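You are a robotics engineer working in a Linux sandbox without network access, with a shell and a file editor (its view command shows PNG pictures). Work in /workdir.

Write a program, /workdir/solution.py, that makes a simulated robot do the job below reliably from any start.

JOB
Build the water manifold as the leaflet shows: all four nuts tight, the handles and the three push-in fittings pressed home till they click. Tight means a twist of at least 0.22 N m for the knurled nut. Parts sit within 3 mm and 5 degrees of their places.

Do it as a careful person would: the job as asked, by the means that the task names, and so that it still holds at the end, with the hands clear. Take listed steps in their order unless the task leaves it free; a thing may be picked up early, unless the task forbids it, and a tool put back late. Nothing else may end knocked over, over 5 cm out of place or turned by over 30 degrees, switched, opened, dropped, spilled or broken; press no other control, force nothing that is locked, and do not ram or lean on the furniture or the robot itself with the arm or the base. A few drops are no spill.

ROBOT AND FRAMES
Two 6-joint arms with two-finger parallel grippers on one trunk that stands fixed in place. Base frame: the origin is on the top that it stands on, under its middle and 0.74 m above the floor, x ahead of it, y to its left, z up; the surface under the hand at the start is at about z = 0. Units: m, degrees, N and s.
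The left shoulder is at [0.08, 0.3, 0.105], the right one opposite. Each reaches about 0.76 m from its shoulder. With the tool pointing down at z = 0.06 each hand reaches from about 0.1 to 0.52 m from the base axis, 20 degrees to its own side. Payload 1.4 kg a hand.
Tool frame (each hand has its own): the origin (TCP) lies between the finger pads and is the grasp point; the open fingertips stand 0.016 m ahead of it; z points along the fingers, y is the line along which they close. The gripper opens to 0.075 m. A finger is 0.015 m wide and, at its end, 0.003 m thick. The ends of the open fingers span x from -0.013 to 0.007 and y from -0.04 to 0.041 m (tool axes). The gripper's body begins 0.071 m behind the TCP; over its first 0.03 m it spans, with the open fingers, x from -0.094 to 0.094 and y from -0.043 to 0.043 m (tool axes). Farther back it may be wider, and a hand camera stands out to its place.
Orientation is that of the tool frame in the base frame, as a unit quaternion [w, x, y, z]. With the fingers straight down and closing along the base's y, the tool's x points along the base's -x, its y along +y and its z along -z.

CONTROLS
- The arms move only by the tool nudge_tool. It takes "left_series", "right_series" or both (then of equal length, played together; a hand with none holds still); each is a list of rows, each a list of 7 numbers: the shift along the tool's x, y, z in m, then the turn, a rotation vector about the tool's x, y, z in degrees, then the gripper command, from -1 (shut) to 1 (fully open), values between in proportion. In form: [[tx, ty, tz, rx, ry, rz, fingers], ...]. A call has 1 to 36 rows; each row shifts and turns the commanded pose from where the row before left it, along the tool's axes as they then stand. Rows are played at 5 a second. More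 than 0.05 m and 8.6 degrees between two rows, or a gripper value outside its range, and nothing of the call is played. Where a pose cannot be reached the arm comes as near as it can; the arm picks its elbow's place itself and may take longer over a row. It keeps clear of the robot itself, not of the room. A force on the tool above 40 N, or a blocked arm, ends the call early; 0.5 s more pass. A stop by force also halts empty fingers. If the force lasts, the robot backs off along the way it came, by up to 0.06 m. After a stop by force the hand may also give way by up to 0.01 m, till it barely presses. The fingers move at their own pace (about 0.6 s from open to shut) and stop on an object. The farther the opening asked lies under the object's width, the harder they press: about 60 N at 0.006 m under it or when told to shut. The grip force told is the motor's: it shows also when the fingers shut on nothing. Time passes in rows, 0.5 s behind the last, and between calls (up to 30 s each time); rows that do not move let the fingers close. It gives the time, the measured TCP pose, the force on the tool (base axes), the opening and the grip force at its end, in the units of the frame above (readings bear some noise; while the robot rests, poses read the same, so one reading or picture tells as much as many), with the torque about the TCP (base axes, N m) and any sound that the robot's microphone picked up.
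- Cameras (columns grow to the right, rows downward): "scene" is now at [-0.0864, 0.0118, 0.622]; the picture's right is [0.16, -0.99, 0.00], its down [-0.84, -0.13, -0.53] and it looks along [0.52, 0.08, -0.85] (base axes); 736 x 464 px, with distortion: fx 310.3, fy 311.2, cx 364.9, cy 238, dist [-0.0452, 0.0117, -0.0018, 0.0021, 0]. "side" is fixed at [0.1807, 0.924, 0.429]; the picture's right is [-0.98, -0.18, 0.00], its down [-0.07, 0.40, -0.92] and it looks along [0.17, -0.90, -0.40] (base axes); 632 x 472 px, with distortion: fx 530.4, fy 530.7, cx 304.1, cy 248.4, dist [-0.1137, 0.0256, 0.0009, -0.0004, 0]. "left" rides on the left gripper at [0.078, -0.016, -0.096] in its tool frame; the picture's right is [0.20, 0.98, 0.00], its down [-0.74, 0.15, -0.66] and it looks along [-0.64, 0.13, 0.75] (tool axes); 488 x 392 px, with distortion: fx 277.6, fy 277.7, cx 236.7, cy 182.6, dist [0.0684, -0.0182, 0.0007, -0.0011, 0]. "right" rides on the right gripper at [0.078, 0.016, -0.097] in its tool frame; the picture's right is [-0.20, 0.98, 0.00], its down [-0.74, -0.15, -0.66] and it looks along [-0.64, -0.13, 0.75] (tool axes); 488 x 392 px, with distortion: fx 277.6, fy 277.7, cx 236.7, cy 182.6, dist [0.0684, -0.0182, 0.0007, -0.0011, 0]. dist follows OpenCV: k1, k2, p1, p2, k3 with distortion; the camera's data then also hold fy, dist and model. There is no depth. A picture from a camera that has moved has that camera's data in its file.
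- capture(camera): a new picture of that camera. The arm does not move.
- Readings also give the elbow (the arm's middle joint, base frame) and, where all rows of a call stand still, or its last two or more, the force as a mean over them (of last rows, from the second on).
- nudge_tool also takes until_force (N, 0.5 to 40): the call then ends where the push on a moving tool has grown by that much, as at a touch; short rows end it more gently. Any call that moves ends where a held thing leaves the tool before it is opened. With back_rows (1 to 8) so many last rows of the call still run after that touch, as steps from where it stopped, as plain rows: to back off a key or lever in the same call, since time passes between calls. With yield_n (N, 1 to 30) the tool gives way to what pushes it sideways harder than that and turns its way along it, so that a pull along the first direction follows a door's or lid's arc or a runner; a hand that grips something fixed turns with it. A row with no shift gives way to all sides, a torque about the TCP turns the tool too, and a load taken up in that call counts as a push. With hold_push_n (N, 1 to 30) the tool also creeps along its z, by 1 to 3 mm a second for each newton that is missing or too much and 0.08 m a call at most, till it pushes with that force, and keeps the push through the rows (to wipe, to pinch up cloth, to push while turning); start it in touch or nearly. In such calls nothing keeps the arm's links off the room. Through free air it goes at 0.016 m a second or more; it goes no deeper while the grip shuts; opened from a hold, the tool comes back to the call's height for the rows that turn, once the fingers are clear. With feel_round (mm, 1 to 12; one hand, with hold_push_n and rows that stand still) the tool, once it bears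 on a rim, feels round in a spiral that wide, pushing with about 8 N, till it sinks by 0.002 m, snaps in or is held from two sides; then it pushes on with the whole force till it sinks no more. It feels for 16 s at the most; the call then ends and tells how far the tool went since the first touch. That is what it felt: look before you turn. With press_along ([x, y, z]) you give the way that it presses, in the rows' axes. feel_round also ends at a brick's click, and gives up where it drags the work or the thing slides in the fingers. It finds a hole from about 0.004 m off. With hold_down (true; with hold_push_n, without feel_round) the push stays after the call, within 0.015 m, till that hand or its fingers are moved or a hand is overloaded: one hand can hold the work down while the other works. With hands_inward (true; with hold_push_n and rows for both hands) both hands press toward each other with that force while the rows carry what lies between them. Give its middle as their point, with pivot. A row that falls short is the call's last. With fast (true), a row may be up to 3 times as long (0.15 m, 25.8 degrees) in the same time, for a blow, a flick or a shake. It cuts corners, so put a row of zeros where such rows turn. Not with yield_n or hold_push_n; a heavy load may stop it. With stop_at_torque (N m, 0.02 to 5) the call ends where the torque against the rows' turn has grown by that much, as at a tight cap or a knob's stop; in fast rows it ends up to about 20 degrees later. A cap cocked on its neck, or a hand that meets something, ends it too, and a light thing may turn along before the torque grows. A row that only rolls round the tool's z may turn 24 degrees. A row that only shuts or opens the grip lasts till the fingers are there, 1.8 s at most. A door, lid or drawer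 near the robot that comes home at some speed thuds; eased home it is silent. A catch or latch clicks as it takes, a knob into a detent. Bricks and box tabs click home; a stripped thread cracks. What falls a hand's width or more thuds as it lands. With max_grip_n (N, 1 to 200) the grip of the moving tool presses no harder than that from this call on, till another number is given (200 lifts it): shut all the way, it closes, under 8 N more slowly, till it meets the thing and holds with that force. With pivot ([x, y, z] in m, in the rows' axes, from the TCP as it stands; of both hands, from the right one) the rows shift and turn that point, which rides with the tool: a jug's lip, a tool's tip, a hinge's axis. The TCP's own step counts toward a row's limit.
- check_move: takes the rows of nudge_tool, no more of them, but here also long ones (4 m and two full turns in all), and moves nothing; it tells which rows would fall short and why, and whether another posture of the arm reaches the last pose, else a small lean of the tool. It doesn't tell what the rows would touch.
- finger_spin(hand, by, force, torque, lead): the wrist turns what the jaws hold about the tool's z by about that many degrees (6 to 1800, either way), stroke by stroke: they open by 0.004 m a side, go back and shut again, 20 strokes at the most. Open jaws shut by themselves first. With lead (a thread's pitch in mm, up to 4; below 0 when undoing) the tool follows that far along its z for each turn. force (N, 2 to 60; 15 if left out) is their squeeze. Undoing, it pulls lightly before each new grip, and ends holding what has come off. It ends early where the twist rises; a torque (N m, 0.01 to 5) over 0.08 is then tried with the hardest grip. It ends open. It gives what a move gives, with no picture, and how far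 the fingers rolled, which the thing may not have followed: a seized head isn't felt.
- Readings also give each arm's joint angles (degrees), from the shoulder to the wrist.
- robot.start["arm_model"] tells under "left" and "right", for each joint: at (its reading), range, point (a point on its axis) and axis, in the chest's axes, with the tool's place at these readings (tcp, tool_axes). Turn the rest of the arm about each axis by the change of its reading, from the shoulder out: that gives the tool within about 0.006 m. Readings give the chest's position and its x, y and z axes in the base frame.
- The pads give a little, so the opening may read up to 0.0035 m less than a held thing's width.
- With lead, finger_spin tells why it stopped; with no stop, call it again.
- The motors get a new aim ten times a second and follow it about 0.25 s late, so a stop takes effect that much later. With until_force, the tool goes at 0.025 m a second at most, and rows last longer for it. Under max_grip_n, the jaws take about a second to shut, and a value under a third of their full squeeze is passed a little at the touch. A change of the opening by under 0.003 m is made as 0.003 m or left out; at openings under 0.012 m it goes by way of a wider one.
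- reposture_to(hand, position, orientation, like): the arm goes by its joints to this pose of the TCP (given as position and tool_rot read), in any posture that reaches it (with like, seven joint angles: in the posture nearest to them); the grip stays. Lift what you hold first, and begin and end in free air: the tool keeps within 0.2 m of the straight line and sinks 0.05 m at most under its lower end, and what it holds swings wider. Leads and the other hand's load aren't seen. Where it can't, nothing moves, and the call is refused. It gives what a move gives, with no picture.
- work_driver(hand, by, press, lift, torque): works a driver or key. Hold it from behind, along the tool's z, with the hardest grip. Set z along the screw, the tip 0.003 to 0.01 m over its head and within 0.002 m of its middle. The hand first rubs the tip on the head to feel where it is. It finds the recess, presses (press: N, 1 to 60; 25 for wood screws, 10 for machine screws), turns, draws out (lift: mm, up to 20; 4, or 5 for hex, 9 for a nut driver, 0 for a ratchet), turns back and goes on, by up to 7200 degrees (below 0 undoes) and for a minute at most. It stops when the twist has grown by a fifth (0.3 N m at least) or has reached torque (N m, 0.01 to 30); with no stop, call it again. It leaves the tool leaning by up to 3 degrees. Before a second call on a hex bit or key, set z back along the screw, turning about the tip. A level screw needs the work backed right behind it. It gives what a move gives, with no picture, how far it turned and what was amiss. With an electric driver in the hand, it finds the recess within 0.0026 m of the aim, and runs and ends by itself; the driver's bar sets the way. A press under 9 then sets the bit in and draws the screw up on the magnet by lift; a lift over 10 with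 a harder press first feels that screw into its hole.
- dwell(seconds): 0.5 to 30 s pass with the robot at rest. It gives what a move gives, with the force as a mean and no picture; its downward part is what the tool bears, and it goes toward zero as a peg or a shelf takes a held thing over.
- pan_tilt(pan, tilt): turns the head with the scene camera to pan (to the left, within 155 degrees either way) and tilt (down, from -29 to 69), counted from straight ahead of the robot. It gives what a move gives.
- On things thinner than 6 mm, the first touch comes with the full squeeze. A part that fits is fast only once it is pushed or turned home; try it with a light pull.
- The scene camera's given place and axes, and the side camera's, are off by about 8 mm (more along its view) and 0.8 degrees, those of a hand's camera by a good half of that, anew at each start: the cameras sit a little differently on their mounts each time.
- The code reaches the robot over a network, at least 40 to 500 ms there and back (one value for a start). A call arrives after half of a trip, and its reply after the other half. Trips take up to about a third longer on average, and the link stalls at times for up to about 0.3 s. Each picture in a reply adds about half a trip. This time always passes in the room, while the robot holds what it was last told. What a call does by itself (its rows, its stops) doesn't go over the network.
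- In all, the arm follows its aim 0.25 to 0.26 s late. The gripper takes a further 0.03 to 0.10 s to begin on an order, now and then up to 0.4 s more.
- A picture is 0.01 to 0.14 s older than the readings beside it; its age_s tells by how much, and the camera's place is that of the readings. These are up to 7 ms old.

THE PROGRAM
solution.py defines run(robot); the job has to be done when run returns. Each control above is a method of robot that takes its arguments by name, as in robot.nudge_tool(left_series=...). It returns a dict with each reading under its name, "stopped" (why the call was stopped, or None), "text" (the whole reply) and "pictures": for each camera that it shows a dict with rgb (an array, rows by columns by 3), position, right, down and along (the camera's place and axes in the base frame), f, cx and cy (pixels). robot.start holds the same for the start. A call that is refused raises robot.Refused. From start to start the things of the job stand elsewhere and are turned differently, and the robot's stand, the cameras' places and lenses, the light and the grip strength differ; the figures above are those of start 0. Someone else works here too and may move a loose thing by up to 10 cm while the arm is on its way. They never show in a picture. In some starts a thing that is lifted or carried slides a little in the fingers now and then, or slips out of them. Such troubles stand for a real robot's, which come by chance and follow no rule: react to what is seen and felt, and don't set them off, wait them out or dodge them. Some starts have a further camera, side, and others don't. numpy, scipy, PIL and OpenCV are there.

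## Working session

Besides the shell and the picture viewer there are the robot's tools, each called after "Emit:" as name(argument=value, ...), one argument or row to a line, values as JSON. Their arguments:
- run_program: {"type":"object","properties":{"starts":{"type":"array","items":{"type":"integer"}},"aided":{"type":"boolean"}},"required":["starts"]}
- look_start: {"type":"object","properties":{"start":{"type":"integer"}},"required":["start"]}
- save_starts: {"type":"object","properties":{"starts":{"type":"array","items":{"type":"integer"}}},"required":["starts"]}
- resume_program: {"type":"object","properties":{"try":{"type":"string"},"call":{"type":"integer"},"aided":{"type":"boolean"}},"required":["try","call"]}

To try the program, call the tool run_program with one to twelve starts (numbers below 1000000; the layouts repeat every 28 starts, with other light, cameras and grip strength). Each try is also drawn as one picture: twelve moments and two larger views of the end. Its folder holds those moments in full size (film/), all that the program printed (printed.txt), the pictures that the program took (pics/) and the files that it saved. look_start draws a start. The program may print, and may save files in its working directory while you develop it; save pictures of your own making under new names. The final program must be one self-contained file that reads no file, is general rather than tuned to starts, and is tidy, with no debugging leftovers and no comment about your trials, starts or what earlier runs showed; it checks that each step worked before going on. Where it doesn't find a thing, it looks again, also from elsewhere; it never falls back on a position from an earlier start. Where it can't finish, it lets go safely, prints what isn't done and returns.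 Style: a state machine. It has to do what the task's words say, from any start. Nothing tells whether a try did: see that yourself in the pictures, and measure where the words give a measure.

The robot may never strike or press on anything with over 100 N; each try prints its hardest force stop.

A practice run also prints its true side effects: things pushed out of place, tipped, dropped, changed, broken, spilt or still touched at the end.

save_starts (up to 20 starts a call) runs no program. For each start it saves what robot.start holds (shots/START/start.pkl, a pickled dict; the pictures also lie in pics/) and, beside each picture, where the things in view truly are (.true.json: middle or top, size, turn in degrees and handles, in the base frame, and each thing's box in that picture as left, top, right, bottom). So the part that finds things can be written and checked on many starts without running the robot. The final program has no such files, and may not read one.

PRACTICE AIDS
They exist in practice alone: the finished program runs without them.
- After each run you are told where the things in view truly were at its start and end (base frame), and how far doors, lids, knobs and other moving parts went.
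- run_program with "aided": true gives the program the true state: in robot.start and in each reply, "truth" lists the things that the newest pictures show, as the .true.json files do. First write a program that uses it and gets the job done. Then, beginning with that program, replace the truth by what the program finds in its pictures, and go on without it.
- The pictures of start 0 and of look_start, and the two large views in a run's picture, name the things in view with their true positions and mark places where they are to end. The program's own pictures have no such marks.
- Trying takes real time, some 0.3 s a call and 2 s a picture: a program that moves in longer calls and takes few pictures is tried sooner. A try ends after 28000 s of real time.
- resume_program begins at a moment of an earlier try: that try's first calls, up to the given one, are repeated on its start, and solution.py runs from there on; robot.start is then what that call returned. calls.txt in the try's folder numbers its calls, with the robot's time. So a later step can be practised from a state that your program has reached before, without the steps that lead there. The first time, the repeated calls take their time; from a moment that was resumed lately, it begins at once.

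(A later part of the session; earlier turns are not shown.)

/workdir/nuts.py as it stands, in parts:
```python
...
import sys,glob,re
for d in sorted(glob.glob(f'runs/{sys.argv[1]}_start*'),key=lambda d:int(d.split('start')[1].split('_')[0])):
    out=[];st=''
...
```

View /workdir/runs/021_start1044/film.png

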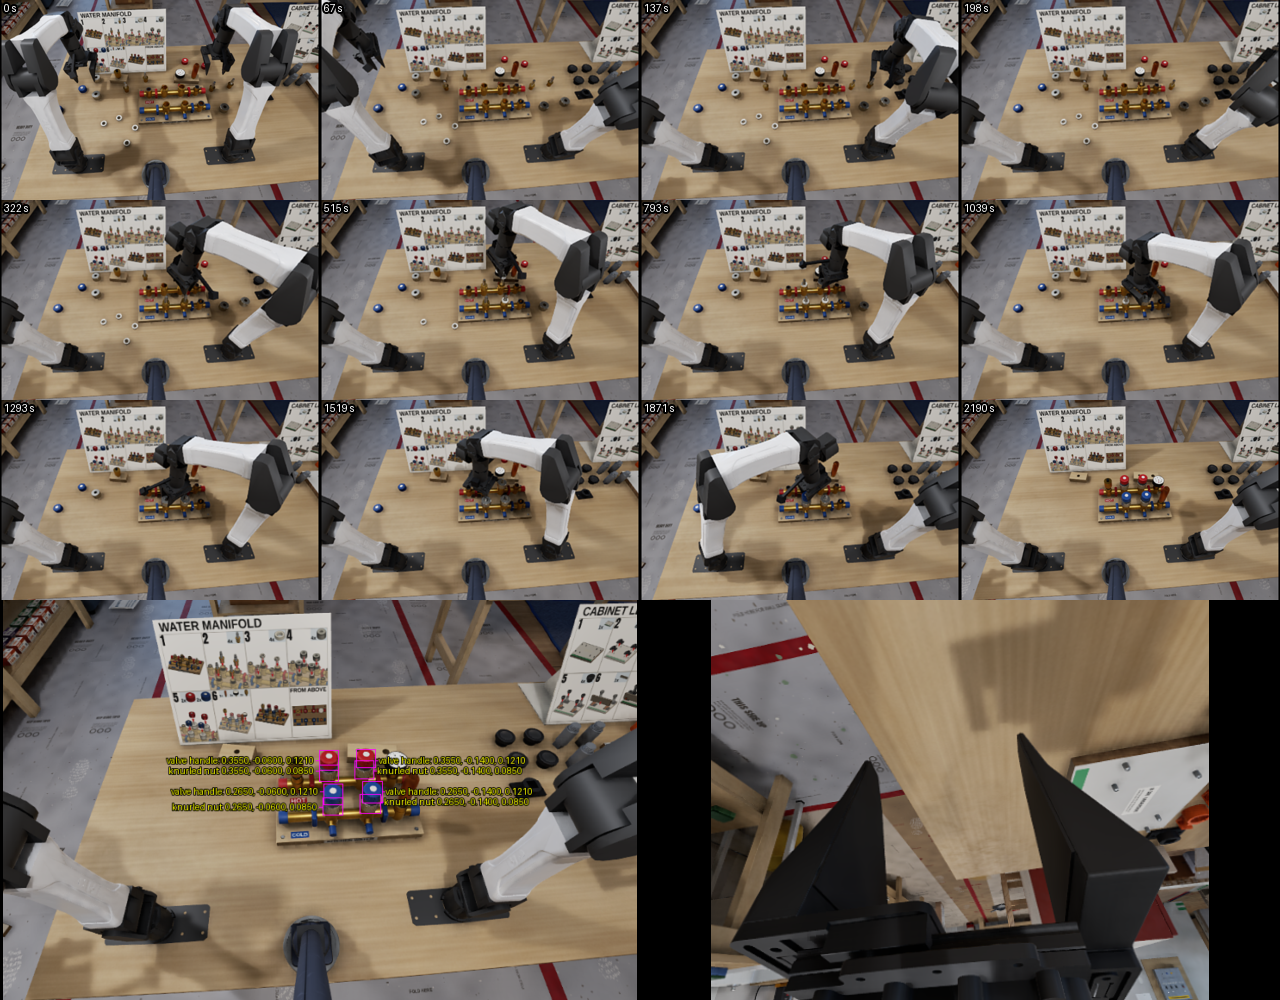

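```bash
cd /workdir; cat > ends.py <<'E'
import sys,glob,cv2,numpy as np
T=[]
for d in sorted(glob.glob(f'runs/{sys.argv[1]}_start*')):
    f=sorted(glob.glob(d+'/film/*.png'))
    if not f: continue
    im=cv2.imread(f[-1]); h=cv2.cvtColor(im,cv2.COLOR_BGR2HSV)
    m=((h[...,0]>100)&(h[...,0]<125)&(h[...,1]>150)&(h[...,2]>70)).astype(np.float32)
    H,W=m.shape; m[:H//5]=0; m[:,:W//4]=0; m[:,7*W//8:]=0
    b=cv2.GaussianBlur(m,(0,0),W/25); y,x=np.unravel_index(b.argmax(),b.shape)
    r=W//6; y-=r//4
    c=cv2.getRectSubPix(im,(2*r,int(1.6*r)),(float(x),float(y))); c=cv2.resize(c,(440,352),interpolation=cv2.INTER_CUBIC)
    cv2.putText(c,d.split('start')[1],(4,20),0,.7,(0,255,255),2); T.append(c)
while len(T)%4: T.append(0*T[0])
cv2.imwrite('v/a.jpg',np.vstack([np.hstack(T[i:i+4]) for i in range(0,len(T),4)]),[1,88]); print(im.shape)
E
python3 ends.py 021; for s in 1038 1040 1044 1046; do echo == $s; grep -ciE "thud|crack" runs/021_start$s/calls.txt; done; head -3 runs/021_start1044/calls.txt | cut -c1-200
```

```text
(400, 640, 3)
== 1038
0
== 1040
0
== 1044
0
== 1046
0
1 1.1 s pan_tilt
2 1.3 s capture
3 9.6 s nudge_tool
```

View /workdir/v/a.jpg

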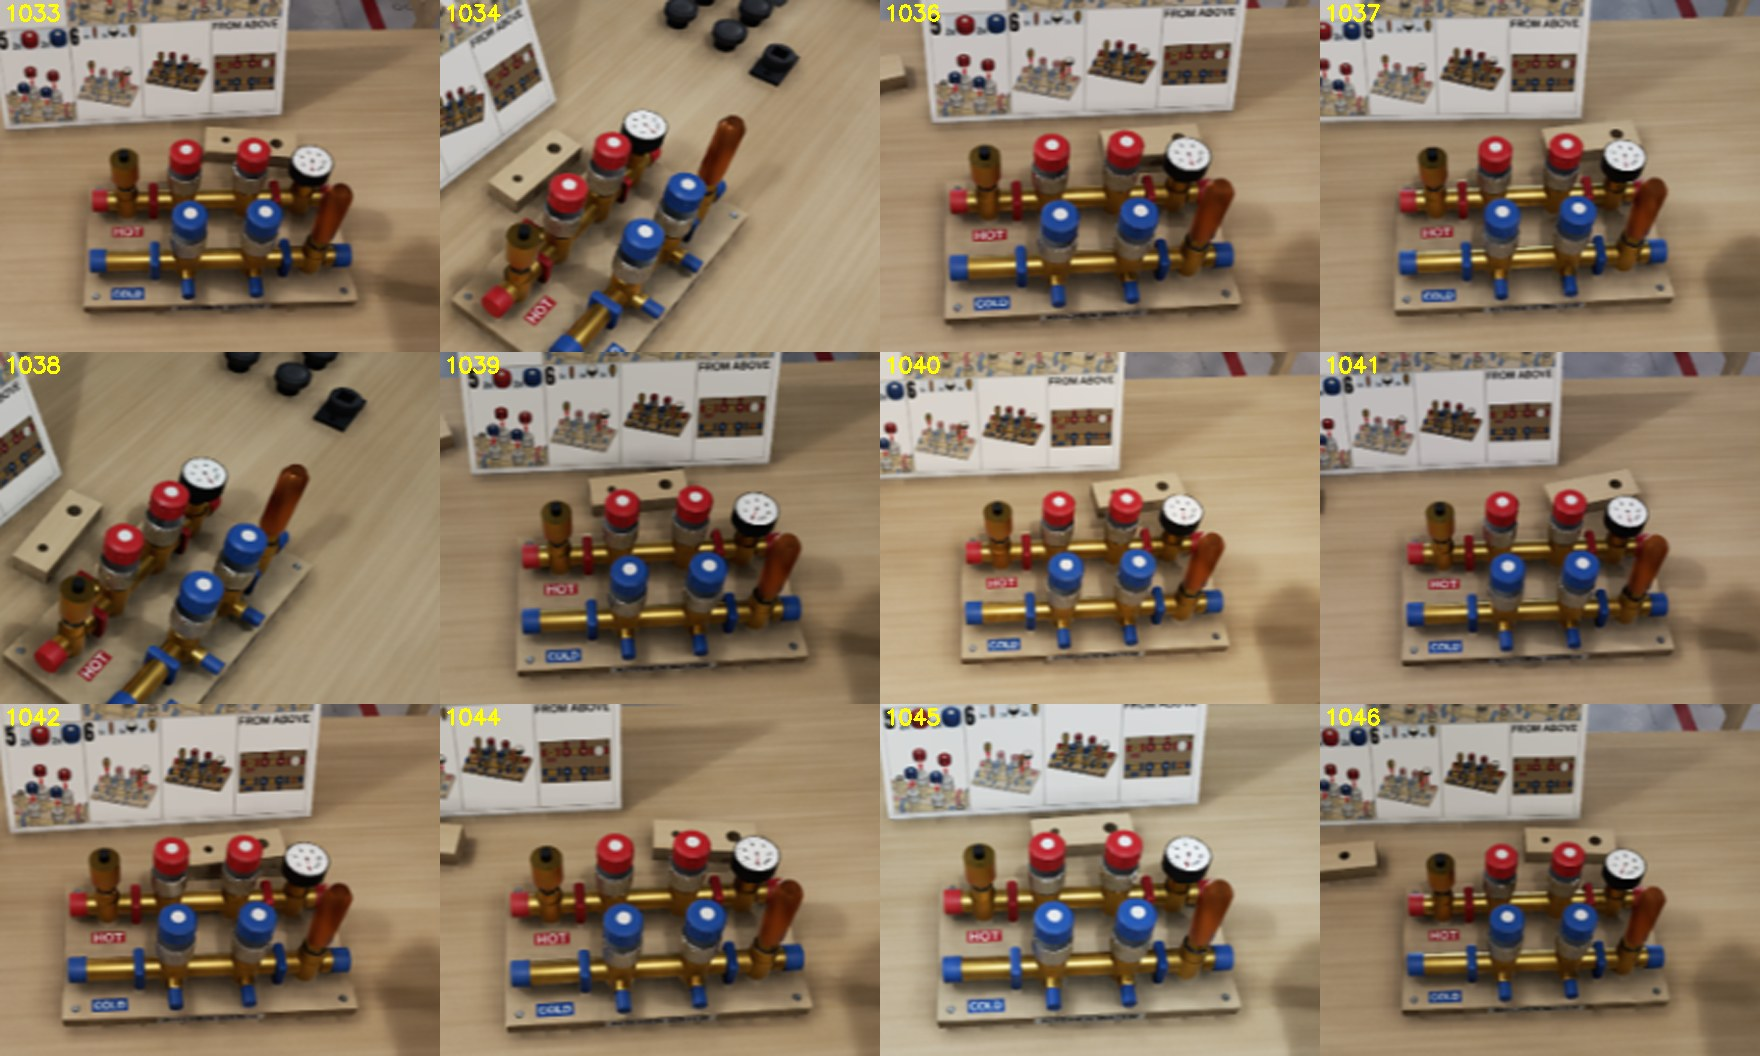

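```bash
cd /workdir; for s in 1040 1046 1044; do echo == $s; grep pan_tilt runs/021_start$s/calls.txt | tr '\n' ';'; echo; done; ls runs/021_start1046/pics | head -5; ls runs/021_start1046/pics | wc -l; grep -niE "open\(|\.load\(|pickle|imread|imwrite|truth|debug|trial|start [0-9]|run 0|todo|say\(" solution.py; grep -n "print(" solution.py; cmp solution.py final_021.py && echo same
```

```text
== 1040
1 1.2 s pan_tilt;7 24.7 s pan_tilt;150 428.2 s pan_tilt;
== 1046
1 1.2 s pan_tilt;7 25.9 s pan_tilt;122 372.9 s pan_tilt;
== 1044
1 1.1 s pan_tilt;7 25.9 s pan_tilt;
000_left.json
000_left.png
000_right.json
000_right.png
000_scene.json
336
642:    def in_the_open(self, place, level, kind, scenery):
663:            if len(rated) < most + 10 and self.in_the_open(place, 0, kind, scenery):
691:                      if self.in_the_open(place, level, kind, scenery)
1779:                print("%s, %s: %s" % (self.slot, state.__name__, trouble))
2152:                print("while letting go: %s" % trouble)
2161:        print("%d of %d parts are fitted and seen to be home; %d have clicked; the nuts took %s N m." % (
2165:            print("Not done: " + ", ".join(str(slot) for slot in slots if not slot.done))
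same
```

```bash
cd /workdir; sed -n 140,152p runs/021_start1040/calls.txt | tr '\n' ';'; echo; sed -n 108,124p runs/021_start1046/calls.txt | tr '\n' ';'; echo; cat vw.py; ls runs/021_start1040/pics | grep png | sed -n 38,52p | tr '\n' ' '
```

```text
140 395.4 s capture;141 398.2 s nudge_tool;142 399.9 s nudge_tool;143 399.9 s capture;144 402.0 s nudge_tool;145 403.4 s nudge_tool;146 405.9 s nudge_tool;147 413.9 s nudge_tool;148 421.8 s nudge_tool;149 427.1 s nudge_tool;150 428.2 s pan_tilt;151 428.2 s capture;152 439.1 s nudge_tool;
108 328.5 s nudge_tool;109 328.7 s capture;110 331.7 s nudge_tool;111 334.6 s nudge_tool;112 336.1 s nudge_tool;113 338.9 s nudge_tool;114 346.9 s nudge_tool;115 348.4 s nudge_tool;116 348.6 s capture;117 350.5 s nudge_tool;118 353.4 s nudge_tool;119 361.5 s nudge_tool;120 369.4 s nudge_tool;121 371.7 s nudge_tool;122 372.9 s pan_tilt;123 373.1 s capture;124 374.0 s capture;
"""vw.py cols scale RUN call[r]... RUN call...  pictures of runs with the fitted outlines; scale>1 crops round the last fit"""
from dev import *
ims=[]; sc=float(sys.argv[2]); lab=[]
for a in sys.argv[3:]:
    if '_' in a: run='runs/'+a.replace('_','_start') if 'start' not in a else 'runs/'+a; L=runlog(run); continue
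    c=int(a.rstrip('rl'))
    while L['log'][c-1][0]!='capture': c+=1
    p=runpic(run,L,c); im=cv2.resize(np.clip(p.rgb[...,::-1],0,255).astype(np.uint8),None,fx=sc,fy=sc,interpolation=cv2.INTER_CUBIC if sc>1 else cv2.INTER_AREA); mid=p.size/2
    for d in L['dump']:
        if d['call']==c and not (a.endswith('l') and d['name']!='load'):
            if len(d['px']) and (mid==p.size/2).all(): mid=d['px'].mean(0)
            if not a.endswith('r'):
                for q,v in zip(d['px'],d['sup']): cv2.circle(im,tuple(np.rint(((q+.5)*sc-.5)*8).astype(int).tolist()),5,((0,255,0) if d['ok'] else (0,200,255)) if v>.4 else (255,0,255),-1,cv2.LINE_AA,3)
    if sc>1: im=cv2.getRectSubPix(im,(380,380),tuple(map(float,mid*sc)))
    ims.append(im); lab.append(run.split('start')[1]+':%d'%c)
mont(ims,int(sys.argv[1]),labels=lab)
142_left.png 148_left.png 150_left.png 152_left.png 154_left.png 162_left.png 171_right.png 174_right.png 183_scene.png 188_right.png 191_right.png 196_right.png 198_right.png 200_right.png 207_right.png 
```

```bash
cd /workdir; cat > fp.py <<'E'
import sys,glob,cv2,numpy as np,os
T=[]
for a in sys.argv[2:]:
    if '_' in a:
        d='runs/'+a.replace('_','_start'); caps=[int(l.split()[0]) for l in open(d+'/calls.txt') if 'capture' in l]
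        pics=sorted([p for p in glob.glob(d+'/pics/*.png') if not os.path.basename(p).startswith('000_')],key=lambda p:int(os.path.basename(p).split('_')[0])); print(len(caps),len(pics)); continue
    i=max(k for k,c in enumerate(caps) if c<=int(a)); im=cv2.resize(cv2.imread(pics[i]),(488,392)); cv2.putText(im,f'{d[-4:]}:{caps[i]}',(4,20),0,.7,(0,255,255),2); T.append(im)
n=int(sys.argv[1])
while len(T)%n: T.append(0*T[0])
cv2.imwrite('v/a.jpg',np.vstack([np.hstack(T[i:i+n]) for i in range(0,len(T),n)]),[1,88])
E
python3 fp.py 3 021_1040 140 143 151 021_1046 109 116 124
```

```text
168 168
164 164
```

View /workdir/v/a.jpg

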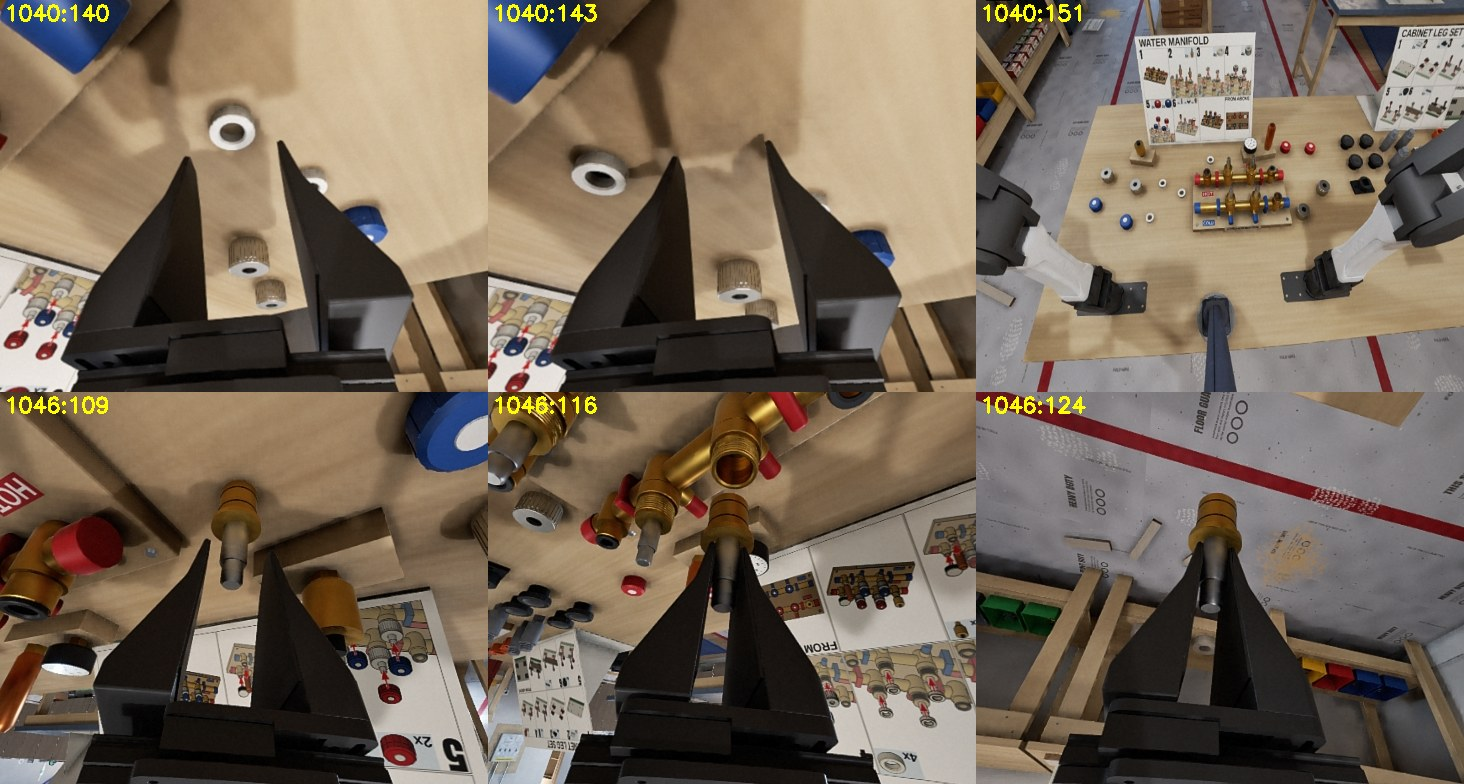

